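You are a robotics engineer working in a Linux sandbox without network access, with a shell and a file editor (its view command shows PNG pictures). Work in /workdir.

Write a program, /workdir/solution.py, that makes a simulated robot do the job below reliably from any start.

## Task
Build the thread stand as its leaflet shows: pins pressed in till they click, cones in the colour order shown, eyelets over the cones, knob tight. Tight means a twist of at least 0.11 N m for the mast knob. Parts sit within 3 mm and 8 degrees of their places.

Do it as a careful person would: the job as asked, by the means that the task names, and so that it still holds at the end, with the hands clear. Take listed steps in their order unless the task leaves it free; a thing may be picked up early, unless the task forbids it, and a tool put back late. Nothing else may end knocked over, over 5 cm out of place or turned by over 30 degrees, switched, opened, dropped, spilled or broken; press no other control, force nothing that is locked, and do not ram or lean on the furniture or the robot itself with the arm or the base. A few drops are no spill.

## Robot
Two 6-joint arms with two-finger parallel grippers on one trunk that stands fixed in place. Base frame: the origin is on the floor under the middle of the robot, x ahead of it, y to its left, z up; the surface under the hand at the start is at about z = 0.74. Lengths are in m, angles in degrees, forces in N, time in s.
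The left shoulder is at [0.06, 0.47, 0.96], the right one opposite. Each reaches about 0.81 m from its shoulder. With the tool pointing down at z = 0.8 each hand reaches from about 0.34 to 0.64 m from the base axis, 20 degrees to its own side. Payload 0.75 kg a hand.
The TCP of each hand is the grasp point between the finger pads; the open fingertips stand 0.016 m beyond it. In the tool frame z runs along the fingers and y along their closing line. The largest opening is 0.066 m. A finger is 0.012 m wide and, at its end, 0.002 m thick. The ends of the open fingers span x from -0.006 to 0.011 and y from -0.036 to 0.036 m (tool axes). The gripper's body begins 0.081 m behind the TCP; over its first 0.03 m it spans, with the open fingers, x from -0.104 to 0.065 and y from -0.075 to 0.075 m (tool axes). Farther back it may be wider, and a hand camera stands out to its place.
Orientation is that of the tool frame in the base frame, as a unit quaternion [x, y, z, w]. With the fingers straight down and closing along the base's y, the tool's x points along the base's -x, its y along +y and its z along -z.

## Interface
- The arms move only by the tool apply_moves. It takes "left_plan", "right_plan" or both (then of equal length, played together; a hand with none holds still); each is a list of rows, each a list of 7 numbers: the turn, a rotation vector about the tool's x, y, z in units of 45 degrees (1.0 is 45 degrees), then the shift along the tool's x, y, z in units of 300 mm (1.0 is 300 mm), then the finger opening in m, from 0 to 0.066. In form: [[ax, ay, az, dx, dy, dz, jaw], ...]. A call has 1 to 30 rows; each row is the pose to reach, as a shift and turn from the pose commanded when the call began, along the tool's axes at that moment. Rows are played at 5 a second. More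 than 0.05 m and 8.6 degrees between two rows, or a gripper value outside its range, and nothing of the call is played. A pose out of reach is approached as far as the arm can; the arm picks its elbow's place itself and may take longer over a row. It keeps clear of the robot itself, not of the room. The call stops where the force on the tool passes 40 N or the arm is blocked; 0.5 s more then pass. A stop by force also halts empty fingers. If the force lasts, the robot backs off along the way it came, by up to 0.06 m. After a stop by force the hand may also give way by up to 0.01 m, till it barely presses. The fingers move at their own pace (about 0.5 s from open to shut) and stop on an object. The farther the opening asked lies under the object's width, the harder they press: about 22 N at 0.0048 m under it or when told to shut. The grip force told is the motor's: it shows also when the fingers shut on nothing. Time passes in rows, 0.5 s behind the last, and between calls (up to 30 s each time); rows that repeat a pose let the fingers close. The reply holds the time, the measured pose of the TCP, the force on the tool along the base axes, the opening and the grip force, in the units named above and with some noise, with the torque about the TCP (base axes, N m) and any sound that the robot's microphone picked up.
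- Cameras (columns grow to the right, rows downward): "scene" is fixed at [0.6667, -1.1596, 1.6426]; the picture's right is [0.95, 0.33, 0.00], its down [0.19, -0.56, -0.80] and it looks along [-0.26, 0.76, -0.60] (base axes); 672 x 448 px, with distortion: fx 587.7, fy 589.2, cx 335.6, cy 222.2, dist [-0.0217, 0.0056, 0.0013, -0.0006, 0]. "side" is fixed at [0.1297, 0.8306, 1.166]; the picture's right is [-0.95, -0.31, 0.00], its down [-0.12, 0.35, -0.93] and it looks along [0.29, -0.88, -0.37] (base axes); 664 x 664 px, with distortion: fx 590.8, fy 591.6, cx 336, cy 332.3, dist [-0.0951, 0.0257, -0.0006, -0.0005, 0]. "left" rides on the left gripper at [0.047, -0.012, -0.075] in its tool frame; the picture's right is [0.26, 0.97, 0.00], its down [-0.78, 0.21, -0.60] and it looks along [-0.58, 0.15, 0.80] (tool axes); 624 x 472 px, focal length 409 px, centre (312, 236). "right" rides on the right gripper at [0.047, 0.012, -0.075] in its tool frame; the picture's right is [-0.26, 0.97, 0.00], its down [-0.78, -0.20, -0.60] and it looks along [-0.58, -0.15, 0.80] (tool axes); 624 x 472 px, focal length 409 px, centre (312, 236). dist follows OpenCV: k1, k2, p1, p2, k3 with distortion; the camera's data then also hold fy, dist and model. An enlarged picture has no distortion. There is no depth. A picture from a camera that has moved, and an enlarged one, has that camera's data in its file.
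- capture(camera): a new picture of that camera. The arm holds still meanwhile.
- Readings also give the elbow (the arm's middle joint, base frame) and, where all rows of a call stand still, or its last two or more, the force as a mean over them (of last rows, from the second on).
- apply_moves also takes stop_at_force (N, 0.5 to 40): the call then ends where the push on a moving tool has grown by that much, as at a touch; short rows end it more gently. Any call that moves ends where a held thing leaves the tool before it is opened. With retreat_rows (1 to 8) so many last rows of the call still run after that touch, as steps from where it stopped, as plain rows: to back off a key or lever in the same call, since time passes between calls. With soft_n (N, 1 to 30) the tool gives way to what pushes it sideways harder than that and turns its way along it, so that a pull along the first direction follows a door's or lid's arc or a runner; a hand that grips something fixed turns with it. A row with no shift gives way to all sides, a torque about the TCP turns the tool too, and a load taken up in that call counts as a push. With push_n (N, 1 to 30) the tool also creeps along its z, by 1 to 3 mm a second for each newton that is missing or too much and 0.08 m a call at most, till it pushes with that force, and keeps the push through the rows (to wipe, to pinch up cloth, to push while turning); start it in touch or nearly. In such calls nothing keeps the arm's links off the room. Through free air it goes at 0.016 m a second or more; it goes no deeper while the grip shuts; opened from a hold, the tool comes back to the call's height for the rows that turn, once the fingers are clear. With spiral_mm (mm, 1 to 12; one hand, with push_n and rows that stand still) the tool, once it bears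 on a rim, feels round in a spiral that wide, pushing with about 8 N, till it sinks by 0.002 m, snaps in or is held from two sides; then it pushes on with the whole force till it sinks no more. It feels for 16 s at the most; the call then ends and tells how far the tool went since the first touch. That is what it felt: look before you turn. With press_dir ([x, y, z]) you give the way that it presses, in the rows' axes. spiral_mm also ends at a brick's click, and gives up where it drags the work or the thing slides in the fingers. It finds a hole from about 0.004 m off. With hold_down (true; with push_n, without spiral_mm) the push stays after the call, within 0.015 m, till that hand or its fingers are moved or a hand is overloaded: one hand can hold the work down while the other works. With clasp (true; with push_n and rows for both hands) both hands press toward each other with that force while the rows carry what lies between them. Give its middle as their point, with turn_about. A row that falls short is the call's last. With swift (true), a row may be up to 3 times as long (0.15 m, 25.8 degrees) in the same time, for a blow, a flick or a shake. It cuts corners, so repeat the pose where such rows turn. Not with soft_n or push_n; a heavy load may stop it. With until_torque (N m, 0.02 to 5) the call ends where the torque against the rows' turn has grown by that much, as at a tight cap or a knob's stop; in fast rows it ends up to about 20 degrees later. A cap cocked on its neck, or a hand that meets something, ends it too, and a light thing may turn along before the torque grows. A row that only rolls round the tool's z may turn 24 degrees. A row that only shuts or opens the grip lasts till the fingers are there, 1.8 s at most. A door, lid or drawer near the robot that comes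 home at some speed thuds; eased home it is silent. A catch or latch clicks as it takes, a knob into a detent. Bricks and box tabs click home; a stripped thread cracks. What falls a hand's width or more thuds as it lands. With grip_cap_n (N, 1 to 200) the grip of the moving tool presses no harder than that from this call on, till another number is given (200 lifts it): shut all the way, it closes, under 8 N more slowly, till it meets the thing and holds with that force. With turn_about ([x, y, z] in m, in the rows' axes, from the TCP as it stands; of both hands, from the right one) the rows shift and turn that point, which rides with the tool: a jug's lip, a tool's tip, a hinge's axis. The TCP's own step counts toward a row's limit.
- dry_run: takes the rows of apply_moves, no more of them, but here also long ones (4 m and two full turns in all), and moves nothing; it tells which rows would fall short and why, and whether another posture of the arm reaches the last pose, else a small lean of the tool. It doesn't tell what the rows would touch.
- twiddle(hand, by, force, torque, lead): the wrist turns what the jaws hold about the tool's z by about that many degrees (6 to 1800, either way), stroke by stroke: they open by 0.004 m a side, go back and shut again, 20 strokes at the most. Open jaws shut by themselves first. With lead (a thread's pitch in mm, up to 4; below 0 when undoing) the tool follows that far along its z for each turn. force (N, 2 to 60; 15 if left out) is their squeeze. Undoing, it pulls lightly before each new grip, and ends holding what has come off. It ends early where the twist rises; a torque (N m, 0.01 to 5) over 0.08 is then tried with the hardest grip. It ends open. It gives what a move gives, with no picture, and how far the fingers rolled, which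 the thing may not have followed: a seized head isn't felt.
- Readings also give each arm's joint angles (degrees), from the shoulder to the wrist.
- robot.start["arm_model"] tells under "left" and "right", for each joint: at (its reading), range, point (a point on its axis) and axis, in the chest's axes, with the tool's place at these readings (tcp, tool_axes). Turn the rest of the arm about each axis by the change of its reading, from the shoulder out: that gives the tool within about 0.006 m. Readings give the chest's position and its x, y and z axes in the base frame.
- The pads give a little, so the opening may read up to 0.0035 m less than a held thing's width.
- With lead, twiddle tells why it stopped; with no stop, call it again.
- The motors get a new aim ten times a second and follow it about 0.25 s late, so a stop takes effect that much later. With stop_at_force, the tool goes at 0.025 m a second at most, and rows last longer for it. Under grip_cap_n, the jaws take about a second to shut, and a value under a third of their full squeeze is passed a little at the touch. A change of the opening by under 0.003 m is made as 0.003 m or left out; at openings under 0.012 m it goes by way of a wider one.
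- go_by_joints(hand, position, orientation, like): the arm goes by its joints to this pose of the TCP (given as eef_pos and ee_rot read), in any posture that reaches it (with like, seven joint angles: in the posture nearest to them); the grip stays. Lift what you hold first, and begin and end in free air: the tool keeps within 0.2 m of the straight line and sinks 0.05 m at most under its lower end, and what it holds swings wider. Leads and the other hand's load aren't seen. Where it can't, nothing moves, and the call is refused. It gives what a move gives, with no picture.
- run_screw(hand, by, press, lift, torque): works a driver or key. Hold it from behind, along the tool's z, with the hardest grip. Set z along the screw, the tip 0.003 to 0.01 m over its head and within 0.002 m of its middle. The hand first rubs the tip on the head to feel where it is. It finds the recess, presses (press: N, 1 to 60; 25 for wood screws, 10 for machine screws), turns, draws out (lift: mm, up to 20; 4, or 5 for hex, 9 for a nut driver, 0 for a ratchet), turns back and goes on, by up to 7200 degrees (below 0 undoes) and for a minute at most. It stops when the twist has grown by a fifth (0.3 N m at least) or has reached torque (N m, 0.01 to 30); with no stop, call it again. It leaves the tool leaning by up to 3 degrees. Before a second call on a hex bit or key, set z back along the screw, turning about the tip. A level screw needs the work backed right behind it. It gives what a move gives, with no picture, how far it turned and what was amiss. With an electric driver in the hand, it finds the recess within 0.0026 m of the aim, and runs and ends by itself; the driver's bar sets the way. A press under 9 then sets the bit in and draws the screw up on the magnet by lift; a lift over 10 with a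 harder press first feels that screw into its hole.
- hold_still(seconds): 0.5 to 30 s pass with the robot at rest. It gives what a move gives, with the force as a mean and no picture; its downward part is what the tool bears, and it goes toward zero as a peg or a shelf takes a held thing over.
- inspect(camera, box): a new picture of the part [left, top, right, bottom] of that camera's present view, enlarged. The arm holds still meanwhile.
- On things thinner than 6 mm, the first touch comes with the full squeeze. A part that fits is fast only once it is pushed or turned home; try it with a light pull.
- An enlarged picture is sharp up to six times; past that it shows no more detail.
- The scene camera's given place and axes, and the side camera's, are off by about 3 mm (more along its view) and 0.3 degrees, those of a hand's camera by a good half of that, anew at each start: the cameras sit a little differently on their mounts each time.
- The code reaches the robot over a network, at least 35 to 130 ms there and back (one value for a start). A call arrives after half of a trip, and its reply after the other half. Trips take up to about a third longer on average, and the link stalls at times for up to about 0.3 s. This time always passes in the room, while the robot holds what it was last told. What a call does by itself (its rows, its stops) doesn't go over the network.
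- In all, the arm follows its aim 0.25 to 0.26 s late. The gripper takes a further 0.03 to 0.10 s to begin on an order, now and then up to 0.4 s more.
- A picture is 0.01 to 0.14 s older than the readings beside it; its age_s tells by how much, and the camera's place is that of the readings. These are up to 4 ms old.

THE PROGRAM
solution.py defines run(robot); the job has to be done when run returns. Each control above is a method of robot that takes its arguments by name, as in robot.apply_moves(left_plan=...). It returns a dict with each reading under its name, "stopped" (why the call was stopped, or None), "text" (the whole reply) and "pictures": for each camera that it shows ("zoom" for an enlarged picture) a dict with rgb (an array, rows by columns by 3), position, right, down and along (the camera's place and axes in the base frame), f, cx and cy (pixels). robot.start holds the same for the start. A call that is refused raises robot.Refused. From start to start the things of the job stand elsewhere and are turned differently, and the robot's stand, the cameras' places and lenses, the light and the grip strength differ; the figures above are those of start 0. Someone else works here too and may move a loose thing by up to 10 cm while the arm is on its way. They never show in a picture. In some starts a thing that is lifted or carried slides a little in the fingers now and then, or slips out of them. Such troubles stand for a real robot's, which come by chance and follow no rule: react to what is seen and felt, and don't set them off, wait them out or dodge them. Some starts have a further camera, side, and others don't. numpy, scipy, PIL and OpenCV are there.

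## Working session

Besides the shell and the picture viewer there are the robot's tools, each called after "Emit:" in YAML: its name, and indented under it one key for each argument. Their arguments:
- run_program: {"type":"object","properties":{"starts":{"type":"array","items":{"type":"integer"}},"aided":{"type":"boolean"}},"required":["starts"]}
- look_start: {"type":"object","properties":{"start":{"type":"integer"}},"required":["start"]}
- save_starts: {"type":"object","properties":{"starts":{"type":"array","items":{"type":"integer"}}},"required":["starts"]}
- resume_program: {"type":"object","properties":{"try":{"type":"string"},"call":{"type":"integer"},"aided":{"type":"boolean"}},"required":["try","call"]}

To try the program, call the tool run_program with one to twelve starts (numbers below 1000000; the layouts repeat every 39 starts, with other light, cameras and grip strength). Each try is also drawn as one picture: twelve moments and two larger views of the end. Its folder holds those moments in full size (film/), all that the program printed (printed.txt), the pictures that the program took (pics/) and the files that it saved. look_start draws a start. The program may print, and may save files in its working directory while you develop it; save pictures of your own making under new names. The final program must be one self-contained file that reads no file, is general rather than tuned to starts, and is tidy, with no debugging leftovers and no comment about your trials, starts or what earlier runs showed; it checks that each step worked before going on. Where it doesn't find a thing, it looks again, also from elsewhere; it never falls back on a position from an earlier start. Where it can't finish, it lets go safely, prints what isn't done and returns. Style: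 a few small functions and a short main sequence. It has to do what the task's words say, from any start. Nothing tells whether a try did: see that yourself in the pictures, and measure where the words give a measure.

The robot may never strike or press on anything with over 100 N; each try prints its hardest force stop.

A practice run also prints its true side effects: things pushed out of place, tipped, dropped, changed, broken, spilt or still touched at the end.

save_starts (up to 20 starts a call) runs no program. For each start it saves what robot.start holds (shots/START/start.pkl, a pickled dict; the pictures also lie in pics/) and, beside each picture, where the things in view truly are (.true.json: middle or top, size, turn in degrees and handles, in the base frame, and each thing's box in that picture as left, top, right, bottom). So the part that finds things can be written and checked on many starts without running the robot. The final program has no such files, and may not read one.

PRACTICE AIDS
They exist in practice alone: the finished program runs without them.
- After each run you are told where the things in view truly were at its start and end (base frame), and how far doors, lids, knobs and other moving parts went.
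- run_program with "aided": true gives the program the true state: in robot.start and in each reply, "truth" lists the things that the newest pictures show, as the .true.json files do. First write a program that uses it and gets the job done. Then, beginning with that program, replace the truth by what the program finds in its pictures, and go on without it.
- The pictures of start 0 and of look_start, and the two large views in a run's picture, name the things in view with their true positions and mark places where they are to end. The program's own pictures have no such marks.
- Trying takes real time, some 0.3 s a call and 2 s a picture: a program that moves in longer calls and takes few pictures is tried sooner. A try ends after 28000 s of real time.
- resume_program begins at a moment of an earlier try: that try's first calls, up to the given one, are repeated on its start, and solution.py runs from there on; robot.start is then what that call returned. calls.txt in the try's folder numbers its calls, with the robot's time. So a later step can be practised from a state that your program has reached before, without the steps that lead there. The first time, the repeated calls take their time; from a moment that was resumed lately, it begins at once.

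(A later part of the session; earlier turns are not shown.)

```bash
cd /workdir; cat src/h_handle.py
```

```text
# ---------------------------------------------------------------- handling

IN_HAND, ON_TABLE = np.array([2, .3, 2, .7, 3, .7]), np.array([3, 3, .2, .1, .1, 2])
DRAGGED = np.array([1, 1, 0, 0, 0, .4])
WOBBLE = {MAST: (0, 0, 0, .2, .2, 1), BAR: (.2, .2, .1, .3, .3, 1.5)}


def moves(thing):
    """A small and a big move that a thing may have made unseen, in mm and degrees."""
    if thing.parent in thing.cell.arms:
        return IN_HAND, np.array([7, .5, 7, 1, 10, 1])
    if thing.shape in (BASE, RACK):
        return .5 * DRAGGED, 8 * DRAGGED
    return .4 * ON_TABLE, np.array([3, 3, 5, 2, 2, 6]) if thing.seat and thing.seat.depth else 3 * ON_TABLE


def locate(thing, views):
    """Fits a thing to pictures, allowing for a small move and for a big one; tells whether it showed."""
    belief, outcomes, (small, big) = thing.belief, [], moves(thing)
    x, cov, weights = belief.x, belief.cov, np.sqrt([view.count(thing) + 1e-9 for view in views])
    for sigmas, order in [(small, 1), (big, 1), (big, -1)]:
        belief.x, belief.cov = x.copy(), cov.copy()
        for move in (sigmas, .3 * small):
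            thing.loosen(move)
            shares = [measure(view, thing, .4) for view in views[::order]]
        share = np.average(shares[::order], weights=weights)
        outcomes.append((share - .12 * (sigmas is big), belief.x, belief.cov))
        LOCATE(thing, shares[::order], share)  # dev
        if share > .7:
            break
    merit, belief.x, belief.cov = max(outcomes, key=lambda outcome: outcome[0])
    return merit > .2


def look(arms, thing, point, half):
    """Measures a thing and all that lies round a point, in whole and in enlarged pictures."""
    LOOK(arms, thing, point, half)  # dev
    cell, views = thing.cell, [arm.snap() for arm in arms[::-1]]
    views += [view.enlarged(point, half) for view in views]
    for other in cell.parts:
        if other is thing or other.parent in cell.arms or other.distance(point) > half + .06:
            continue
        if other.shape not in (BASE, RACK):
            other.loosen(np.multiply(WOBBLE.get(other.shape, 0), other.placed))
            for view in views:
                measure(view, other, .4)
        elif not locate(other, views) and sum(view.count(other) for view in views) > 200:
            raise Trouble(f'the {other.name} has moved')
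    if not locate(thing, views):
        raise Trouble(f'the {thing.name} is not where it was thought to be')


def watch(arm, thing, point, across):
    """Brings a free arm to where its camera sees a point across the line of sight that an arm's camera has now."""
    cell, other, count, arm.jaw = arm.cell, arm.other, 1200, OPEN
    turn, tilt, distance, right, down = cell.random.uniform((-1, -.2, .15, -.14, -.4), (1, 1.1, .36, .14, .15), (count, 5)).T
    tools = pointing(0 * Z, heading(point - arm.shoulder) + turn, tilt)
    cameras, rays = tools @ arm.mount(), unit(np.c_[right, down, np.ones(count)])
    tools = shift(point - carry(cameras, (rays * distance[:, None])[:, None])[:, 0]) @ tools
    q = solve(arm.root(), tools)
    eyes = (tools @ arm.mount())[:, :3, 3]
    fine = reachable(q) & (unit(eyes - point)[:, 2] > (.35 if thing.shape is BAR else -1))
    fine[fine] = clearance(arm, q[fine]) > .04
    eyes, hand = eyes[fine], body(other, other.joints(), other.gap, loaded=False)
    marks = point + np.concatenate([around(5) * .008 + Z * z for z in (.001, .012, .024)])
    crossed = unit(point - (across.pose() @ across.mount())[:3, 3])
    merits = [in_sight(cell, eye, marks, hand, [thing]).mean() ** 3 * (.15 + norm(np.cross(crossed, unit(point - eye))) ** 2)
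              * (1 - .5 * unit(point - eye)[2] ** 2) / (.2 + norm(point - eye)) for eye in eyes]
    for k in np.argsort(merits)[:-4:-1]:
        with suppress(Trouble):
            go(arm, tools[fine][k])
            WATCH(arm, merits[k], eyes[k] - point)  # dev
            return True
    return False


def lower(arm, tool, slack):
    """Lowers the tool step by step till it's near a pose; gives how far above that it stops."""
    stalls, height = 0, (arm.pose() - tool)[2, 3]
    while stalls < 3 and height > slack:
        arm.slide(shift(max(height - .012, 0) * Z) @ tool, .1, push=-2.5 * stalls * Z, free=False)
        before, height = height, (arm.pose() - tool)[2, 3]
        stalls = stalls + 1 if height > before - 2 * MM else 0
        SHOW(arm, f'lower {height / MM:.1f}', tool)  # dev
    return height


def ease_out(arm, tool):
    """Draws a thing up step by step, with a wriggle where it sticks; tells whether the tool gets to a pose."""
    stalls, depth = 0, (tool - arm.pose())[2, 3]
    while stalls < 4 and depth > 4 * MM:
        offsets = np.r_[stalls * MM * around(8), [0 * Z]] - max(depth - (.003 if stalls else .01), 0) * Z
        arm.follow((solve(arm.root(), shift(offsets) @ tool), .04 if stalls else .1), push=2 * stalls * Z, free=False)
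        before, depth = depth, (tool - arm.pose())[2, 3]
        stalls = stalls + 1 if depth > before - 2 * MM else 0
        SHOW(arm, f'ease {depth / MM:.1f}', tool)  # dev
    return depth <= 4 * MM


def draw_out(arm, thing, hold):
    """Lifts a gripped thing free; puts it back if the rack or the base that it stood in comes along."""
    start, support, stood, free = arm.pose(), thing.parent, thing.local(), shift(lift(thing) * Z) @ arm.pose()
    wedges = thing.shape in RODS and thing.seat and thing.seat.depth
    thing.suppose(start @ inv(hold), IN_HAND, arm)
    arm.took_at, arm.mishaps = start, 0
    lifted = ease_out(arm, free) if wedges else arm.slide(free, .35, free=False)
    if not lifted or wedges and (view := arm.snap()).count(support) > 60 and not locate(support, [view]):
        if lower(arm, start, 2 * MM) < 4 * MM:
            thing.suppose(support.pose() @ stood if support else start @ inv(hold), 1, support)
        raise Trouble(f'the {thing.name} does not come free')
    thing.seat = None


def pick(arm, thing, grip):
    ways = HANDLING[thing.shape]
    hold = ways.turns[rate(arm, thing, thing.pose(), lift(thing), ways.grips[[grip]]).argmin()] @ ways.grips[grip]
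    arm.jaw = opening(thing, .016)
    go(arm, thing.pose() @ hold @ shift(-.05 * Z))
    thing.loosen(ON_TABLE * (thing.pose()[2, 3] < TABLE + .003))
    look([arm], thing, (thing.pose() @ hold)[:3, 3], .03 + ways.width / 2)
    tool = thing.pose() @ hold
    arm.settle(shift(.012 * Z) @ tool, (1.5 * MM, 5 * MM), legs=[(arm.line(shift(.017 * Z) @ tool), .5)])
    if lower(arm, shift(-.5 * MM * Z) @ tool, 1.5 * MM) > 4.5 * MM:
        raise Trouble(f'the fingers do not get round the {thing.name}')
    SEE(thing.cell, 'before grip', tool[:3, 3])  # dev
    shut = arm.grip(0, grip_cap_n=ways.force)
    SHOW(arm, 'gripped')  # dev
    if not (shut and .7 * ways.width - MM < arm.gap < 1.1 * ways.width + 2 * MM):
        raise Trouble(f'the {thing.name} was missed')
    draw_out(arm, thing, ways.grips[grip])


def sight(arms, thing, seat, height):
    """Measures a held thing against its seat, from a second side if its own hand can't see it there; gives its offset."""
    point, half = seat.pose(height)[:3, 3], .018 + HANDLING[thing.shape].width / 2
    look(arms, thing, point, half)
    if seat.lean and arms[1:] and watch(arms[1], thing, point, arms[1]):
        WHERE(thing, seat)  # dev
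        view = arms[1].snap()
        for view, part in product([view, view.enlarged(point, half)], [seat.parent, thing]):
            measure(view, part, .4)
    WHERE(thing, seat)  # dev
    return (thing.pose() - seat.pose())[:3, 3]


def enter(arms, thing, seat, tool):
    """Sets a held thing just over its seat and lowers it, and again, a little aside, where it rests on a rim."""
    arm, height, foot, way = arms[0], max(seat.depth, seat.drop), thing.local()[:3, 3], seat.way
    for attempt in range(12):
        sight(arms, thing, seat, height + .006)
        hover, nudge = tool(height + .015, way[0][1]), shift(arm.cell.random.normal(0, .15 * MM * attempt, 3) * (X + Y))
        if (np.abs(hover - arm.pose())[:3] > [.08, .08, .08, .012]).any():
            arm.settle(hover, (4 * MM, 6 * MM), foot)
            continue
        path = [nudge @ tool(height + rise * MM, lean, offset) for rise, lean, offset in way]
        arm.settle(path[0], (seat.play, 3.5 * MM), foot)
        if path[1:]:
            arm.follow((np.concatenate([arm.line(end, start) for start, end in pairwise(path)]), .06), free=False)
        SEE(thing.cell, 'over mouth', seat.pose(height)[:3, 3])  # dev
        if lower(arm, nudge @ tool(max(height - 8 * MM, seat.drop)), 2 * MM) < 6 * MM and not seat.depth:
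            return
        offset = sight(arms, thing, seat, height)
        if seat.depth and offset[2] < max(height - 3.5 * MM, seat.drop + 3 * MM) and norm(offset[:2]) < seat.play + 1.5 * MM:
            height, way = seat.drop + lower(arm, tool(seat.drop), 2 * MM), STRAIGHT
            if height < max(seat.drop + 4 * MM, seat.depth - .022):
                return
            if height > seat.depth - 3.5 * MM:
                height, way = seat.depth, seat.way
        arm.slide(tool(height + .012, way[0][1]), .3)
    raise Trouble(f'the {thing.name} does not go in')


def press(arm, thing, tool):
    """Presses down harder and harder until the thing clicks, and once more. One that fell may be upside down."""
    for force in range(8, 40, 4):
        clicked = arm.clicked
        if not arm.slide(shift(min((arm.pose() - tool)[2, 3], 0) * Z) @ tool, .08, push=-force * Z, free=False) or clicked:
            break
        SHOW(arm, f'press {force}', tool)  # dev
    arm.slide(shift(2 * MM * Z) @ arm.pose(), .08, free=False)
    if not arm.clicked:
        if thing.ends_unknown:
            thing.origin = thing.origin @ thing.shape.end_for_end
        raise Trouble(f'the {thing.name} did not click')


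def put(arm, thing, seat):
    def tool(height, lean=0, offset=0):
        return seat.approach(arm, height, lean, offset) @ turn @ inv(thing.local())

    ways = HANDLING[thing.shape]
    turn = ways.turns[rate_seat(arm, thing, seat, inv(thing.local())[None]).argmin()]
    go(arm, tool(seat.depth + .015, seat.lean))
    arms = [arm, arm.other] if seat.depth and watch(arm.other, thing, seat.pose(seat.depth)[:3, 3], arm) else [arm]
    thing.seat, arm.clicked = seat, False
    enter(arms, thing, seat, tool)
    if seat.clicks:
        press(arm, thing, tool(0))
    SEE(thing.cell, 'lowered', seat.pose()[:3, 3])  # dev
    thing.suppose(seat.pose(), (1, 1, 1.5, .5, .5, 1) if seat.depth else ON_TABLE, seat.parent)
    arm.grip(max(opening(thing, .006), arm.gap + .006))
    arm.slide(arm.pose() @ shift(-.05 * Z), .5)
    look(arms, thing, thing.point(np.minimum(1.4 * thing.shape.middle, 70) * Z), .018 + ways.width / 2)
    WHERE(thing, seat)  # dev


def take_stock(arm, variety=0):
    """Looks over an arm's half of the table, and follows the base and the rack if they have moved; gives the pictures."""
    views = look_round(arm, variety)
    for block in (arm.cell.base, arm.cell.rack):
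        showing = sorted(views, key=lambda view: -view.count(block))[:4]
        if sum(view.count(block) for view in showing) > 200 and not locate(block, showing):
            seek_block(block, views, block.pose(), .15)
    return views


def close_ups(thing, pose, views):
    """Enlarged pictures of where a lost thing may be, from the places that showed it best."""
    thing.suppose(pose, 0)
    best, enlarged = sorted(views, key=lambda view: -view.count(thing))[:4], []
    for view in sorted(best, key=lambda view: view.arm.side):
        with suppress(Trouble):
            park(view.arm.other)
            go(view.arm, view.arm.pose(reading=view.q))
            enlarged.append(view.arm.snap().enlarged(thing.point(thing.shape.middle), .6 * thing.shape.span + .015))
    park_both(view.arm)
    thing.suppose(shift(-Z), 0)
    return enlarged


def candidates(thing, views, middle, reach):
    """Poses, likeliest first, of a thing that may have fallen: upright or tipped, on the table, the base or the rack."""
    cell, shape, found = thing.cell, thing.shape, []
    for tilt, ground in product(HANDLING[shape].tilts, (TABLETOP, BASE, RACK)):
        scored = zip(*sightings(cell, views, shape, middle, reach, tilt, ground))
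        found += [(score, pose) for score, pose in scored if cell.room(carry(pose, shape.middle[None] * MM), thing) > 0][:3]
    poses = [pose for _, pose in sorted(found, key=lambda sighting: -sighting[0])]
    if shape is PIN:
        return [pose @ shape.end_for_end if pose[0, 2] > 0 else pose for pose in poses]
    return poses + [pose @ shape.end_for_end for pose in poses if shape is MAST]


def spot(thing, views, middle, reach):
    """Finds a thing that lies flat or askew near a point; takes a closer look where the pictures leave a doubt."""
    def confirmed(views, poses):
        return any(identify(thing, views, poses, (slack, slack, *sigmas, 8), .55) for sigmas in [(.3, .2, .2), (6, 8, 8)])

    shape, poses = thing.shape, candidates(thing, views, middle, reach)
    slack = 4 + 70 * shape.span * (not shape.round)
    if shape not in RODS and confirmed(views, poses):
        return True
    for _ in range(2):
        offsets = [norm(carry(pose - poses[0], shape.middle[None] * MM)) for pose in poses]
        near, poses = ([pose for pose, offset in zip(poses, offsets) if (offset < .045) == side] for side in (True, False))
        if near and (enlarged := close_ups(thing, near[0], views)) and confirmed(enlarged, near):
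            return True
    return False


def raise_onto_ground(thing):
    """Lifts the pose of a thing that seems sunk into what it lies on."""
    for _ in range(8):
        points = carry(thing.pose(), thing.shape.edges[::5, 0])
        if min(thing.cell.base.distance(points).min(), thing.cell.rack.distance(points).min(), points[:, 2].min() - TABLE) < 0:
            thing.origin = shift(.5 * MM * Z) @ thing.origin


def find_again(thing, seat):
    """Looks from above for a thing that is not where it was thought to be: at its seat, then ever farther off."""
    cell, last, views = thing.cell, thing.point(), []
    thing.suppose(shift(-Z), 0)
    for variety, reach in [(0, .2), (1, .4), (1, .9)]:
        for arm in sorted(cell.arms, key=lambda arm: norm(arm.shoulder - last)):
            views += take_stock(arm, variety)
            mated = [seat.pose(height) for height in np.arange(0, seat.depth, .012)]
            thing.seat = seat if adopt(thing, views, mated, (1, 1, 4, 2, 2, 1), .45, seat.parent) else None
            if thing.seat:
                return
            if spot(thing, views, last, reach):
                thing.ends_unknown |= thing.shape is PIN and thing.pose()[2, 2] < .7
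                return raise_onto_ground(thing)
    raise Trouble(f'the {thing.name} is lost')


def get_clear(arm, thing):
    """Takes a hand straight out of a seat with what it holds, or back from what it has lost, and then up."""
    with suppress(Trouble):
        if arm.held and thing.seat and ease_out(arm, shift(lift(thing) * Z) @ arm.pose()):
            thing.seat = None
    if not arm.held:
        arm.grip(max(opening(thing, .016), arm.gap))
        arm.slide(arm.pose() @ shift(-.03 * Z), .5)
    for height in (.1, .05):
        with suppress(Trouble):
            return go(arm, shift(height * Z) @ arm.pose())


def put_back(arm, thing):
    """Sets a thing that sits badly in the fingers down where it was taken."""
    with suppress(Trouble):
        go(arm, shift(.1 * Z) @ arm.took_at)
        lower(arm, arm.took_at, 2 * MM)
        thing.suppose(thing.pose(), 0)
    thing.seat = None
    get_clear(arm, thing)


def recover(arm, thing, seat):
    """Gets clear after a mishap, and finds out where things are now."""
    get_clear(arm, thing)
    arm.mishaps += 1
    if arm.held and (arm.mishaps > 1 and thing.shape not in RODS or not toward([thing], seat)):
        put_back(arm, thing)
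    if arm.held:
        thing.loosen(moves(thing)[1])
        take_stock(arm.other)
    else:
        park_both(arm)
        find_again(thing, thing.seat or seat)


def install(things, goal):
    """Brings one of these like things to a seat, by way of a relay if need be, and tries again after a mishap."""
    things = [thing for thing in things if not thing.placed]
    for _ in range(10):
        _, thing, arm, grip, seat = plan(things, goal)
        PLAN(_, thing, arm, grip, seat, goal)  # dev
        try:
            if thing.parent is not arm:
                pick(arm, thing, grip)
            put(arm, thing, seat)
            park_both(arm.other)
        except Trouble as trouble:
            print(f'Trying again: {trouble}.')
            MISHAP(arm, thing)  # dev
            recover(arm, thing, seat)
        if thing.seat is goal and (thing.pose() - goal.pose())[2, 3] < 3 * MM and (arm.clicked or not goal.clicks):
            if goal.depth:
                thing.placed = True
                thing.suppose(goal.pose(), (goal.play / MM / 4, goal.play / MM / 4, .1, .3, .3, 1), goal.parent)
            return
        things = [thing] if thing in things else things
    raise Trouble(f'the {things[0].name} is not in its place')
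```

```bash
cd /workdir; cat src/i_job.py; cat src/f_cell.py
```

```text
# -------------------------------------------------------------------- knob

KNOB_HOLDS = np.array([pose for pose, _ in grips((4, 0, 8), (41, 48, 54))])
BAR_LEVEL, KNOB_LEVEL, THREAD = 200, 212, 6


def sweep(knob):
    """The arm, and its tool poses round the knob's axis, that give the longest clockwise stroke."""
    turns, sweeps = HANDLING[KNOB].turns, []
    for arm in knob.cell.arms:
        for hold, costs in zip(KNOB_HOLDS, rate(arm, knob, shift(knob.point()), .01, KNOB_HOLDS, skip=[knob])):
            for first in range(len(turns)):
                order = first - np.arange(len(turns))
                sweeps.append((arm, turns[order[:np.isfinite(costs[order]).argmin()][1:-2]] @ hold))
    return max(sweeps, key=lambda way: len(way[1]))


def swing_to(arm, knob, tools, first, half=.04):
    """Swings the open fingers round the knob to one of the tool poses, and measures the knob there."""
    now = norm(tools[:, :3, :3] - arm.pose()[:3, :3], axis=(1, 2)).argmin()
    way = np.linspace(now, first - 1, abs(now - first + 1) + 1).round().astype(int)
    q = solve(arm.root(), shift(knob.point()) @ tools)
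    arm.follow((q[way], .9), (q[[first]], .1))
    knob.loosen((.2, .2, .4, .2, .2, 0))
    look([arm], knob, knob.point(), half)


def wind(arm, knob, tools, squeeze, **limit):
    """Takes the knob at the first tool pose, turns it through the others and lets go; tells whether it resisted."""
    start = shift(knob.point()) @ tools[0]
    if norm((start - arm.pose())[:3, 3]) > 2 * MM:
        arm.settle(start, (1.2 * MM, 2 * MM))
    arm.grip(0, grip_cap_n=squeeze)
    SHOW(arm, 'wind from', start)  # dev
    axis = knob.point() + ((arm.pose() - start)[2, 3] - 1.5 * MM) * Z
    turned = arm.follow((solve(arm.root(), shift(axis) @ tools), .6 if limit else 1), free=False, **limit)
    SHOW(arm, f'wound {limit} h {(knob.local()[2, 3] / MM - KNOB_LEVEL):.1f} skew {skew(knob.cell) / DEG:.1f}', shift(axis) @ tools[-1])  # dev
    arm.grip(opening(knob, .016))
    return not turned


def skew(cell):
    return heading((inv(cell.base.pose()) @ cell.bar.pose())[:3, 0])


def screw_down(arm, knob, tools):
    """Runs the knob down with a light grip, then turns it with a hard one until it has resisted twice."""
    strokes, stops = 90 / (len(tools) - 2), 0
    for _ in range(int(.9 * THREAD * strokes)):
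        swing_to(arm, knob, tools, 1)
        wind(arm, knob, tools[1:], 12)
    for _ in range(int(THREAD * strokes)):
        swing_to(arm, knob, tools, 1)
        resisted = wind(arm, knob, tools[1:9] if stops else tools[1:], 200, until_torque=.19 if stops else .1)
        stops = (stops + 1) * resisted
        if stops > 1 and knob.local()[2, 3] < (KNOB_LEVEL + 3) * MM:
            return
    raise Trouble('the knob does not get tight')


def tighten(knob):
    """Screws the knob tight, then eases the bar, which it drags along, back over the cones."""
    arm, tools = sweep(knob)
    if len(tools) < 7:
        raise Trouble('no room to turn the knob')
    arm.jaw = opening(knob, .016)
    go(arm, shift(knob.point()) @ tools[0] @ shift(-.05 * Z))
    look([arm], knob, knob.point(), .04)
    arm.slide(shift(knob.point()) @ tools[0], .3)
    screw_down(arm, knob, tools)
    for _ in range(3):
        swing_to(arm, knob, tools, 4, .12)
        if abs(error := skew(knob.cell)) < 1.5 * DEG:
            break
        wind(arm, knob, spin(2, np.linspace(0, -.7 * error, 4)) @ tools[4], 5, until_torque=.05)
    print('SKEW', error / DEG, 'h', knob.local()[2, 3] / MM - KNOB_LEVEL)  # dev
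    arm.slide(arm.pose() @ shift(-.05 * Z), .5)


# --------------------------------------------------------------------- job

def read_colours(cell, views):
    """Sorts the cones from left to right, as in the leaflet's drawing of the stand from above."""
    rings = (np.outer(-74 - 34.5 * np.arange(4), Y)[:, None] + 38 * Z + 7 * np.roll(around(16), 1, 1)) * MM
    if np.isnan(inks := tones_on(views, cell.leaflet, rings)).any():
        raise Trouble('the colour order cannot be read')
    cell.cones = max(permutations(cell.cones), key=lambda cones: (inks * [cone.shape.paint for cone in cones]).sum())
    print('Colour order:', ', '.join(cone.name for cone in cell.cones))


def steps(cell):
    """The leaflet's steps: the things to choose from, and the seat. What they would wall in is moved out first."""
    base, mast, order = cell.base, cell.mast, (1, 2, 0, 3)
    for thing in (cell.bobbin, cell.knob):
        if (np.abs(thing.point() - base.point((80, 0, 0)))[:2] < (.12, .22)).all() and (way := aside(thing)):
            yield [thing], way.seat
    for y in ROW:
        yield cell.pins, Seat(base, (0, y, 3.6), 18.4, 7, 1.5, DRAWN_IN, clicks=True)
    pins = sorted(cell.pins, key=lambda pin: -pin.point()[1])
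    for k in order:
        yield cell.pads, Seat(pins[k], (0, 0, 18.4), 85, 45, 1)
    for k in order:
        yield cell.holders, Seat(pins[k], (0, 0, 26.4), 77, 30, 1)
    yield [cell.bobbin], Seat(base, PEG, 18, 10, .5)
    yield [mast], Seat(base, SOCKET - 18 * Z, 18, 1, 1.5, CORNER_FIRST)
    for k in order:
        yield [cell.cones[k]], Seat(pins[k], (0, 0, 26.4), 77, 3, 2)
    yield [cell.bar], Seat(mast, (0, 0, BAR_LEVEL), 24, 2, .5)
    yield [cell.knob], Seat(mast, (0, 0, KNOB_LEVEL + THREAD), THREAD, 1, .7)


def stand_clear(cell):
    """Sets down what a hand still holds and takes both hands away."""
    for arm in cell.arms:
        with suppress(Trouble, cell.robot.Refused):
            if arm.held and (way := aside(arm.held)):
                put(arm, way.thing, way.seat)
        with suppress(Trouble, cell.robot.Refused):
            arm.grip(max(arm.jaw, arm.gap + .01))
            park(arm)


def run(robot):
    cell = Cell(robot)
    try:
        read_colours(cell, survey(cell))
        for things, seat in steps(cell):
            install(things, seat)
        tighten(cell.knob)
        print('The thread stand is built.')
    except Exception as trouble:
        CRASH(trouble)  # dev
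        left = [thing.name for thing in cell.loose if not thing.placed]
        print(f'Stopped: {trouble}. Not done:', ', '.join(left + ['tightening the knob']))
    stand_clear(cell)


# -------------------------------------------------------------------- cell

class Cell:
    """The two arms and all that is known of the things before them."""

    def __init__(self, robot):
        self.robot, self.belief, self.things, self.random = robot, Belief(), [], np.random.default_rng(0)
        self.arms = left, right = Arm(self, 'left'), Arm(self, 'right')
        left.other, right.other = right, left
        self.base, self.rack = Thing(self, 'base', BASE), Thing(self, 'rack', RACK)
        self.leaflet, self.mast = Thing(self, 'leaflet', LEAFLET), Thing(self, 'mast', MAST)
        self.pins, self.pads, self.holders = ([Thing(self, name, shape) for _ in HOLES] for name, shape in
                                              [('pin', PIN), ('felt pad', PAD), ('cone holder', HOLDER)])
        self.cones = [Thing(self, f'{colour} cone', shape) for colour, shape in CONES.items()]
        self.bobbin, self.bar = Thing(self, 'bobbin', BOBBIN), Thing(self, 'guide bar', BAR)
        self.knob = Thing(self, 'knob', KNOB)
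        self.parts, self.rest = list(self.things), Thing(self, 'the rest', UNSEEN)
        self.loose = self.parts[3:]
        self.rest.suppose(shift(TABLE * Z), 0)
        self.caution = np.repeat([2 * MM, .5 * DEG], 3)

    def room(self, points, but):
        """How far these points lie from all other things that are known."""
        return np.min([thing.distance(points) for thing in self.parts if thing is not but], 0)

    def vacant(self, points, but):
        """The room that there is on the table under these points."""
        return self.room(points * (X + Y) + (TABLE + 5 * MM) * Z, but)


def is_itself(thing, views):
    """Whether a thing, as it is thought to lie, isn't mistaken for another of its form."""
    if thing in thing.cell.cones:
        core = (np.linspace(25, 85, 7)[:, None, None] * Z + around(4) * 8).reshape(1, -1, 3) * MM
        return norm((tones_on(views, thing, core)[0] - thing.shape.paint)[1:]) < .25
    if thing.shape in RODS and not thing.parent:
        core = carry(thing.pose(), np.outer(np.linspace(.2, 1.8, 9), thing.shape.middle * MM))
        return min(thing.cell.room(core, thing).min(), core[:, 2].min() - TABLE, thing.cell.leaflet.distance(core).mean() - .008) > 0
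    twins = [other for other in thing.cell.parts if other.shape is thing.shape and other is not thing]
    return all(twin.distance(thing.point(thing.shape.middle)) > 0 for twin in twins)


def adopt(thing, views, poses, sigmas, least=.5, parent=None):
    """Takes for a thing the pose that the pictures bear out best; tells whether any is good enough."""
    belief, outcomes = thing.belief, [(.15, thing.origin, thing.parent, thing.belief.x, thing.belief.cov)]
    for pose in poses:
        belief.x, belief.cov = outcomes[0][3].copy(), outcomes[0][4].copy()
        thing.suppose(pose, sigmas, parent)
        counts = np.array([view.count(thing) for view in views])
        order = np.argsort(-counts * thing.cell.random.uniform(.6, 1, len(views)))[:(counts > .4 * counts.max()).sum()]
        shares = np.array([measure(views[k], thing, least) for k in order])
        if is_itself(thing, views):
            outcomes.append(((np.maximum(shares, .25) - least).sum(), thing.origin, parent, belief.x, belief.cov))
    best = max(outcomes, key=lambda outcome: outcome[0])
    ADOPT(thing, outcomes)  # dev
    _, thing.origin, thing.parent, belief.x, belief.cov = best
    return best is not outcomes[0]


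def identify(thing, views, poses, sigmas, least=.5):
    """Adopts a pose for a loose thing; tries the bar, whose eyelets look alike, some eyelets farther along as well."""
    if (found := adopt(thing, views, poses, sigmas, least)) and thing.shape is BAR:
        steps = np.arange(-3, 4) * (ROW[0] - ROW[1]) * MM
        adopt(thing, views, thing.pose() @ shift(np.outer(steps, Y)), (2, 2, .2, .1, .1, 1), least)
    return found


def seek(things, views, middle, reach):
    """Finds like things that stand on the table within reach of a point."""
    cell, shape = things[0].cell, things[0].shape
    poses, slack = sightings(cell, views, shape, middle, reach)[1], 4 + 70 * shape.span * (not shape.round)
    for thing in things:
        poses = [pose for pose in poses if cell.vacant(pose[None, :3, 3], thing) > 5 * MM]
        tried = poses[:4] + [pose @ spin(2, np.pi) for pose in poses[:2] if not shape.round]
        identify(thing, views, tried, (slack, slack, .2, .05, .05, 5 * (not shape.round)))


def seek_block(thing, views, near, reach):
    """Finds the base or the rack within reach of a pose, facing the same way as that."""
    flip = shift(2 * thing.shape.bulk[0, 0] * X) @ spin(2, np.pi)
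    poses = sightings(thing.cell, views, thing.shape, near[:3, 3], reach)[1][:5]
    poses = [pose if pose[:3, 0] @ near[:3, 0] > 0 else pose @ flip for pose in poses]
    return adopt(thing, views, poses, (25, 25, .2, .02, .02, 4), .6)


# ------------------------------------------------------------------ survey

OUTLOOKS = [(.44, 60, -15, -50), (.5, 30, 5, 50), (.37, 60, -15, 25), (.3, 50, -15, 25), (.44, 30, -5, -50),
            (.22, 40, -15, -25), (.44, -20, -15, 50), (.3, -10, -5, 25), (.22, 0, -15, 0)]


def outlook(arm, reach, azimuth, tilt, turn):
    inward = -np.sign(arm.shoulder[1]) * DEG
    return pointing((shift(arm.shoulder) @ spin(2, azimuth * inward) @ [reach, 0, .11, 1])[:3],
                    (azimuth + turn) * inward, tilt * DEG)


def park(arm):
    tool = outlook(arm, *OUTLOOKS[-1])
    if norm(tool - arm.pose()) > .1:
        go(arm, tool)


def park_both(first):
    with suppress(Trouble):
        park(first)
    park(first.other)
    park(first)


def look_round(arm, variety):
    """Pictures from high over an arm's half of the table."""
    views = []
    for spot in OUTLOOKS:
        with suppress(Trouble):
            go(arm, outlook(arm, *(spot + variety * arm.cell.random.uniform(-1, 1, 4) * [.03, 8, 5, 25])))
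            views.append(arm.snap())
    return views


def find_leaflet(cell, views):
    poses = [cell.base.pose() @ shift([x, y, .005]) @ spin(1, 30 * DEG) for x in (.12, .16) for y in (-.09, -.03, .03, .09)]
    return adopt(cell.leaflet, views, poses, (15, 20, 1, .1, .3, 4))


def find_rods(cell, views):
    """Finds the mast at one end of the rack, and so the pins beside it."""
    ends = [cell.rack.pose() @ spin(2, turn) for turn in (0, np.pi)]
    if not adopt(cell.mast, views, [end @ shift([0, -.1, .004]) for end in ends], (1, 1, .3, .5, .5, 1.5), .35, cell.rack):
        return False
    end = min(ends, key=lambda end: (inv(end) @ cell.mast.pose())[1, 3])
    for k, pin in enumerate(cell.pins):
        pin.suppose(end @ shift([0, .1 - .05 * k, .004]), (.7, .7, .3, .7, .7, 0), cell.rack)
    for rod in cell.pins + [cell.mast]:
        rod.seat = Seat(cell.rack, 0 * Z, 29.5, turned=rod.local())
    return True


def recognise(cell, views, reach):
    """Looks in the pictures for all that is not yet known; gives the names of what is still missing."""
    if not (cell.base.known or seek_block(cell.base, views, shift(.47 * X), (.2, .25))):
        return ['base']
    if not cell.leaflet.known:
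        find_leaflet(cell, views)
    for kind in [cell.holders, [cell.bar], [cell.rack], *([cone] for cone in cell.cones), cell.pads, [cell.knob], [cell.bobbin]]:
        if unknown := [thing for thing in kind if not thing.known]:
            seek(unknown, views, cell.base.point((30, 0, 0)), reach)
    if cell.rack.known and not cell.mast.known:
        find_rods(cell, views)
    return [thing.name for thing in cell.things if not thing.known]


def refine(cell, views):
    """Measures all things once more, now without the caution that keeps an early misfit from misleading the belief."""
    cell.caution = 0 * cell.caution
    for thing in cell.pads + cell.holders + [cell.bar, cell.base, cell.rack, cell.leaflet, cell.knob, cell.bobbin, *cell.cones, cell.mast]:
        for view in sorted(views, key=lambda view: -view.count(thing))[:9]:
            measure(view, thing, .6)


def survey(cell):
    park(cell.arms[1])
    views = []
    for variety in (0, 1, 1):
        for arm in cell.arms:
            views += look_round(arm, variety)
            if not variety:
                calibrate(arm, [view for view in views if view.arm is arm])
        if not (missing := recognise(cell, views, (.3, .6)) and recognise(cell, views, (.36, .78))):
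            refine(cell, views)
            cell.rest.shape = SURROUNDINGS
            cell.rest.suppose(cell.base.pose(), 0)
            return views
        print('missing', missing)  # dev
    raise Trouble('not found: ' + ', '.join(missing))
```

```bash
cd /workdir; cat src/a_geometry.py src/b_shapes.py
```

```text
"""Builds the thread stand of the leaflet with two arms and their hand cameras."""
from collections import namedtuple
from contextlib import suppress
from copy import copy
from functools import cache, cached_property
from itertools import pairwise, permutations, product
from types import SimpleNamespace

import cv2
import numpy as np
from numpy.linalg import inv, norm
from scipy.sparse.csgraph import dijkstra
from scipy.spatial.distance import cdist
from scipy.spatial.transform import Rotation

DEG, MM = np.pi / 180, 1e-3
X, Y, Z = np.eye(3)
TABLE, TABLE_EDGE, OPEN = .74, -.225, .066


class Trouble(Exception):
    """A step did not work out."""


# ---------------------------------------------------------------- geometry

def shift(p):
    pose = np.tile(np.eye(4), np.shape(p)[:-1] + (1, 1))
    pose[..., :3, 3] = p
    return pose


def spin(axis, angle):
    i, j = (axis + 1) % 3, (axis + 2) % 3
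    pose = np.tile(np.eye(4), np.shape(angle) + (1, 1))
    pose[..., i, i] = pose[..., j, j] = np.cos(angle)
    pose[..., j, i], pose[..., i, j] = np.sin(angle), -np.sin(angle)
    return pose


def twist(v):
    pose = shift(v[:3])
    pose[:3, :3] = cv2.Rodrigues(np.array(v[3:], float))[0]
    return pose


def untwist(pose):
    return np.concatenate([pose[..., :3, 3], Rotation.from_matrix(pose[..., :3, :3]).as_rotvec()], -1)


def carry(pose, points):
    return points @ pose[..., :3, :3].swapaxes(-1, -2) + pose[..., None, :3, 3]


def unit(v):
    return v / np.maximum(norm(v, axis=-1, keepdims=True), 1e-12)


def heading(v):
    return np.arctan2(v[..., 1], v[..., 0])


def wrap(angle):
    return (angle + np.pi) % (2 * np.pi) - np.pi


def pointing(point, azimuth, tilt):
    """Tool pose at a point, with the fingers leaning from straight down toward an azimuth."""
    return shift(point) @ spin(2, azimuth) @ spin(1, np.pi - tilt)


def slopes(function, x, step=1e-5):
    here = function(x)
    return np.stack([(function(x + step * e) - here) / step for e in np.eye(len(x))], -1)


# -------------------------------------------------------------- kinematics

SHOULDERS = {'left': np.array([.06, .47, .96]), 'right': np.array([.06, -.47, .96])}
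UPPER, FORE, HAND = np.array([.05955, 0, .3]), .3, .19974
LINKS = [(2, 0 * Z), (1, 0 * Z), (1, UPPER), (2, FORE * Z), (1, 0 * Z), (2, 0 * Z)]
CRANK = np.arctan2(UPPER[0], UPPER[2])
LOWEST, HIGHEST = np.array([[-150, -98, 27, -165, 10, -165], [150, 69.5, 172, 165, 121, 165]]) * DEG
MASSES = [(1, .79, .75 * UPPER), (2, .32, .106 * Z), (3, .41, -.049 * Z), (4, .115, .047 * Z),
          (5, .74, np.array([-.019, 0, .105]))]


def chain(root, q):
    """Poses of the six joints and of the tool, from the pose of the shoulder."""
    poses = [root]
    for k, (axis, offset) in enumerate(LINKS):
        poses.append(poses[-1] @ shift(offset) @ spin(axis, q[..., k]))
    return poses[1:] + [poses[-1] @ shift(HAND * Z)]


def levers(poses, point):
    """How fast a point that rides with the tool moves with each joint."""
    return np.stack([np.cross(pose[..., :3, axis], point - pose[..., :3, 3])
                     for pose, (axis, _) in zip(poses, LINKS)], -1)


def weight_torques(q):
    poses, torques = chain(np.eye(4), q), np.zeros(np.shape(q))
    for link, mass, at in MASSES:
        centre = poses[link][..., :3, :3] @ at + poses[link][..., :3, 3]
        for k in range(1, link + 1):
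            axis, lever = poses[k][..., :3, LINKS[k][0]], centre - poses[k][..., :3, 3]
            torques[..., k] += 9.81 * mass * (axis[..., 1] * lever[..., 0] - axis[..., 0] * lever[..., 1])
    return torques


def solve(root, tool):
    """Joint angles for tool poses; the elbow comes out straight where they are out of reach."""
    tool = inv(root) @ tool
    wrist = tool[..., :3, 3] - HAND * tool[..., :3, 2]
    waist, upper = heading(wrist), norm(UPPER)
    bend = np.arccos(np.clip(((wrist ** 2).sum(-1) - upper ** 2 - FORE ** 2) / (2 * upper * FORE), -1, 1))
    lean = (np.arctan2(norm(wrist[..., :2], axis=-1), wrist[..., 2])
            - np.arctan2(FORE * np.sin(bend), upper + FORE * np.cos(bend)))
    rest = spin(1, -lean - bend) @ spin(2, -waist) @ tool
    return np.stack([waist, lean - CRANK, bend + CRANK, heading(rest[..., :, 2]),
                     np.arccos(np.clip(rest[..., 2, 2], -1, 1)), np.arctan2(rest[..., 2, 1], -rest[..., 2, 0])], -1)


def reachable(q):
    return ((q > LOWEST) & (q < HIGHEST)).all(-1)


# ------------------------------------------------------------------ belief

class Belief:
    """One Kalman filter over the arms' reading errors and the poses of all things."""

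    def __init__(self):
        self.x, self.cov = np.zeros(0), np.zeros((0, 0))

    def add(self, sigmas):
        slots = len(self.x) + np.arange(len(sigmas))
        self.x, self.cov = np.pad(self.x, (0, len(slots))), np.pad(self.cov, (0, len(slots)))
        self.fade(slots, sigmas)
        return slots

    def fade(self, slots, sigmas, keep=0.):
        """Forgets these values, or all but a share of them."""
        self.x[slots] *= keep
        self.cov[slots] *= keep
        self.cov[:, slots] *= keep
        self.cov[slots, slots] += (1 - keep ** 2) * np.square(sigmas)

    def predict(self, pose_of, slots):
        """A pose that depends on these values, its slopes and its covariance."""
        def varied(values):
            x = self.x.copy()
            x[slots] = values
            return untwist(inv(pose) @ pose_of(x))
        pose, jacobian = pose_of(self.x), np.zeros((6, len(self.x)))
        jacobian[:, slots] = slopes(varied, self.x[slots])
        return pose, jacobian, jacobian @ self.cov @ jacobian.T + np.diag(np.repeat([.1 * MM, .02 * DEG], 3) ** 2)

    def correct(self, jacobian, before, change, after):
        gain = self.cov @ jacobian.T @ inv(before)
        self.x += gain @ change
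        self.cov -= gain @ (before - after) @ gain.T
        self.cov = (self.cov + self.cov.T) / 2


# ------------------------------------------------------------------ shapes
# An edge point is a row of five vectors: its place, its direction, the normals of the two faces that
# meet there, and the way in which the colour changes on leaving the thing (zero where any way will do).

ANY, DARK = np.zeros(3), np.ones(3) / 3
COOL = np.array([1, -.5, -.5])


def edge_rows(*columns):
    return np.stack(np.broadcast_arrays(*columns), -2).reshape(-1, 5, 3)


def around(count, offset=0.):
    angle = (np.arange(count) + offset) * 2 * np.pi / count
    return np.stack([np.cos(angle), np.sin(angle), 0 * angle], -1)


def stroke(a, b, spacing, most=36):
    count = int(np.clip(norm(b - a, axis=-1).max() / spacing, 2, most))
    return a + np.multiply.outer((np.arange(count) + .5) / count, b - a)


def lathe(profile, tint, at=(0, 0, 0), foot=True):
    """Edges and bulk of a round body, from its (radius, height) pairs in mm, bottom up."""
    (r, z), at = np.array(profile).T * MM, np.array(at) * MM
    faces = np.r_[[[0, -1]], unit(np.c_[np.diff(z), -np.diff(r)]), [[0, 1]]]
    edges = []
    for k in range(not foot, len(r)):
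        out = around(int(np.clip(r[k] / (.4 * MM), 14, 56)))
        below, above = (out * a + Z * b for a, b in faces[k:k + 2])
        edges.append(edge_rows(at + out * r[k] + Z * z[k], np.cross(Z, out), below, above, tint))
    for k in range(len(r) - 1):
        a, b = (at + around(60) * r[i] + Z * z[i] for i in (k, k + 1))
        sides = (around(60, half) * faces[k + 1, 0] + Z * faces[k + 1, 1] for half in (-.5, .5))
        edges.append(edge_rows(stroke(a, b, 2.5 * MM), unit(b - a), *sides, tint))
    bulk = [[*(at + Z * (z[k] + z[k + 1]) / 2), 0, 0, (z[k + 1] - z[k]) / 2, max(r[k:k + 2])] for k in range(len(r) - 1)]
    return np.concatenate(edges), bulk, []


def block(low, high, tint, foot=True):
    """Edges and bulk of a box between two corners in mm."""
    middle, half = (np.add(high, low) * MM / 2, np.subtract(high, low) * MM / 2)
    edges = []
    for k, a, b in product(range(3), (-1, 1), (-1, 1)):
        along, first, second = np.roll(np.eye(3), -k, 0) * [[1], [a], [b]]
        if foot or (first + second)[2] >= 0:
            centre = middle + (first + second) * half
            edges.append(edge_rows(stroke(centre - along * half, centre + along * half, 1.5 * MM, 140), along, first, second, tint))
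    return np.concatenate(edges), [[*middle, *half, 0]], []


def hole(at, size, square=False, tint=DARK):
    """The rim of a hole in a top face; its half width and place are in mm."""
    out = around(4 if square else 16)
    along = np.cross(Z, out)
    rim = stroke(out - along, out + along, .3) if square else out
    probes = (at + np.r_[around(6) * (size + 3.5), [0 * Z]]) * MM if tint is DARK else []
    return edge_rows((at + rim * size) * MM, along, Z + out * 1e-3, 0 * Z, tint), [], probes


class Shape:
    """A part's edges, its bulk as rounded boxes, its dark holes and its colour against the table's."""

    def __init__(self, *pieces, paint=(0, 0, 0)):
        self.edges, self.bulk, self.holes = (np.array([row for piece in pieces for row in piece[k]]) for k in range(3))
        self.span, self.paint = norm(self.edges[:, 0], axis=1).max(), np.array(paint)
        self.middle = (self.edges[:, 0].min(0) + self.edges[:, 0].max(0)) / 2 / MM
        self.end_for_end = shift(2 * MM * self.middle) @ spin(0, np.pi)
        self.girth, self.round = norm(self.edges[:, 0, :2], axis=1).max(), all(row[6] for row in self.bulk)

    def resting(self, tilt):
        """Its pose on a level when it has tipped over by so many degrees."""
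        points = carry(spin(1, tilt * DEG), self.edges[:, 0])
        return shift(-np.r_[points[:, :2].mean(0), points[:, 2].min()] * bool(tilt)) @ spin(1, tilt * DEG)

    def outline(self, eye):
        """Places, directions, outward directions and tints of the edge points that face an eye."""
        place, along, first, second, tint = self.edges.transpose(1, 0, 2)
        facing = [((eye - place) * face).sum(1) > 0 for face in (first, second)]
        crease = facing[0] & facing[1] & ((first * second).sum(1) < .5)
        keep = (facing[0] != facing[1]) | crease
        outward = np.where(second.any(1)[:, None], first + second, first * [1, 1, 0])
        return place[keep], along[keep], unit(outward[keep]), (tint * ~crease[:, None])[keep]

    def distance(self, points):
        gap = np.abs(points[..., None, :] - self.bulk[:, :3]) - self.bulk[:, 3:6]
        side = norm(np.maximum(gap[..., :2], 0), axis=-1) + np.minimum(gap[..., :2].max(-1), 0) - self.bulk[:, 6]
        return (np.hypot(np.maximum(side, 0), np.maximum(gap[..., 2], 0))
                + np.minimum(np.maximum(side, gap[..., 2]), 0)).min(-1)

    def hides(self, eye, points):
        """Whether the bulk lies between an eye and each point."""
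        half = self.bulk[:, 3:6] + .9 * self.bulk[:, 6:] * (X + Y) - .5 * MM
        rays = (eye - points)[:, None] + 1e-9
        middle, reach = (self.bulk[:, :3] - points[:, None]) / rays, np.abs(half / rays)
        return (np.maximum((middle - reach).max(-1), .01) < np.minimum((middle + reach).min(-1), 1)).any(-1)


def cone(paint):
    return Shape(lathe([(24.8, 4), (27.8, 16), (21.5, 96), (13, 104)], ANY, foot=False),
                 lathe([(11.5, 104), (11.3, 110)], ANY, foot=False), hole((0, 0, 110), 8.8), paint=paint)


ROW = (129, 43, -43, -129)
HOLES = [np.array([0, y, 22]) for y in ROW]
SOCKET, PEG = np.array([60, 0, 22]), np.array([60, -129, 22])
BASE = Shape(block((-42, -170, 0), (78, 170, 22), COOL, foot=False), hole(SOCKET, 6.1, square=True),
             *(hole(at, 4.1) for at in HOLES), lathe([(2.5, 0), (2.5, 18)], ANY, PEG, foot=False), paint=(.04, -.12, -.06))
RACK = Shape(block((-35, -122, 0), (35, 122, 33.5), -COOL, foot=False), paint=(-.2, .27, .27))
PIN = Shape(lathe([(2.5, 0), (4, 1.5), (4, 101.5), (2.5, 103)], ANY))
PAD = Shape(lathe([(28.8, 0), (28.85, 7.2), (28, 8)], DARK), hole((0, 0, 8), 5.5, tint=ANY), paint=(-.95, -.03, -.12))
HOLDER = Shape(lathe([(20.85, 0), (21.35, 5.5), (17.7, 33), (15.1, 36.9)], COOL), hole((0, 0, 36.9), 4.5), paint=(-.24, -.69, -.27))
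BOBBIN = Shape(lathe([(10.5, 0), (10.5, 9)], ANY), hole((0, 0, 9), 3.1), paint=(-.18, -.02, -.08))
MAST = Shape(block((-5.8, -5.8, 0), (5.8, 5.8, 199), ANY), block((-4, -4, 199), (4, 4, 211), ANY, foot=False),
             lathe([(3, 211), (3, 222.8), (1.8, 224)], ANY, foot=False))
RODS = (PIN, MAST)
CONES = {'pink': cone((.08, .38, -.2)), 'red': cone((-.56, 1.23, -.16)), 'purple': cone((-.32, .33, -.69)),
         'cream': cone((.22, .02, .05))}
BAR = Shape(block((-9, -140, 0), (9, 140, 12), ANY), hole((0, 0, 12), 4.3, square=True),
            *(block((-53, y - 4, 0), (-9, y + 4, 4.4), ANY) for y in ROW),
            *(lathe([(6.7, 0), (6.7, 4.8)], -COOL, (-60, y, 0)) for y in ROW), paint=(.26, -.02, -.065))
KNOB = Shape(lathe([(12.1, 3.2), (12.1, 13.6)], DARK), hole((0, 0, 13.8), 3.2, tint=ANY), paint=(-.85, -.04, -.1))
LEAFLET = Shape((block((0, -210, 0), (.1, 210, 297), ANY)[0], block((0, -210, 0), (90, 210, 297), ANY)[1], []))
TABLETOP = Shape(block((0, 0, -1), (1, 1, 1), ANY))
PLATFORM = Shape(block((-400, -900, 0), (158, 900, 842), ANY))
UNSEEN = Shape(block((450, -700, 0), (850, 700, 250), ANY), block((200, -700, 0), (850, 700, 120), ANY))
SURROUNDINGS = Shape(block((370, -900, 0), (600, 900, 255), ANY), block((-250, 580, 0), (400, 900, 130), ANY),
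                     block((80, 580, 0), (400, 900, 280), ANY))

# A finger's corners from the tip to the root, and its carriage; y counts from half the opening.
FINGER = np.array([[-1.3, .6, 16], [8.6, .6, 16], [8.6, 2.1, 16], [-1.3, 2.1, 16],
                   [-21.4, 5.7, -41.4], [19.3, 5.7, -41.4], [19.3, 30.2, -41.4], [-21.4, 30.2, -41.4]]) * MM
FINGERTIP, FINGER_PAD = np.array([[5.5, 0, 15], [3, 0, 5]]) * MM
CARRIAGE = np.array(list(product((-24, 22), (4, 50), (-48, -70)))) * MM


def open_fingers():
    """The edges of the open fingers as their own camera sees them."""
    pieces = []
    for side, (first, second, share) in product((-1, 1), [(0, 1, 1), (0, 4, .6), (2, 6, .4)]):
        corners = (FINGER + Y * OPEN / 2) * [1, side, 1]
        a, b = corners[first], corners[first] + share * (corners[second] - corners[first])
        eye = unit([.047, 0, -.075] - a)
        out = np.cross(eye, unit(b - a))
        out *= np.sign(out @ (a - corners.mean(0)))
        pieces.append((edge_rows(stroke(a, b, MM), unit(b - a), .1 * out + eye, .1 * out - eye, DARK), [], []))
    return Shape(*pieces)
```

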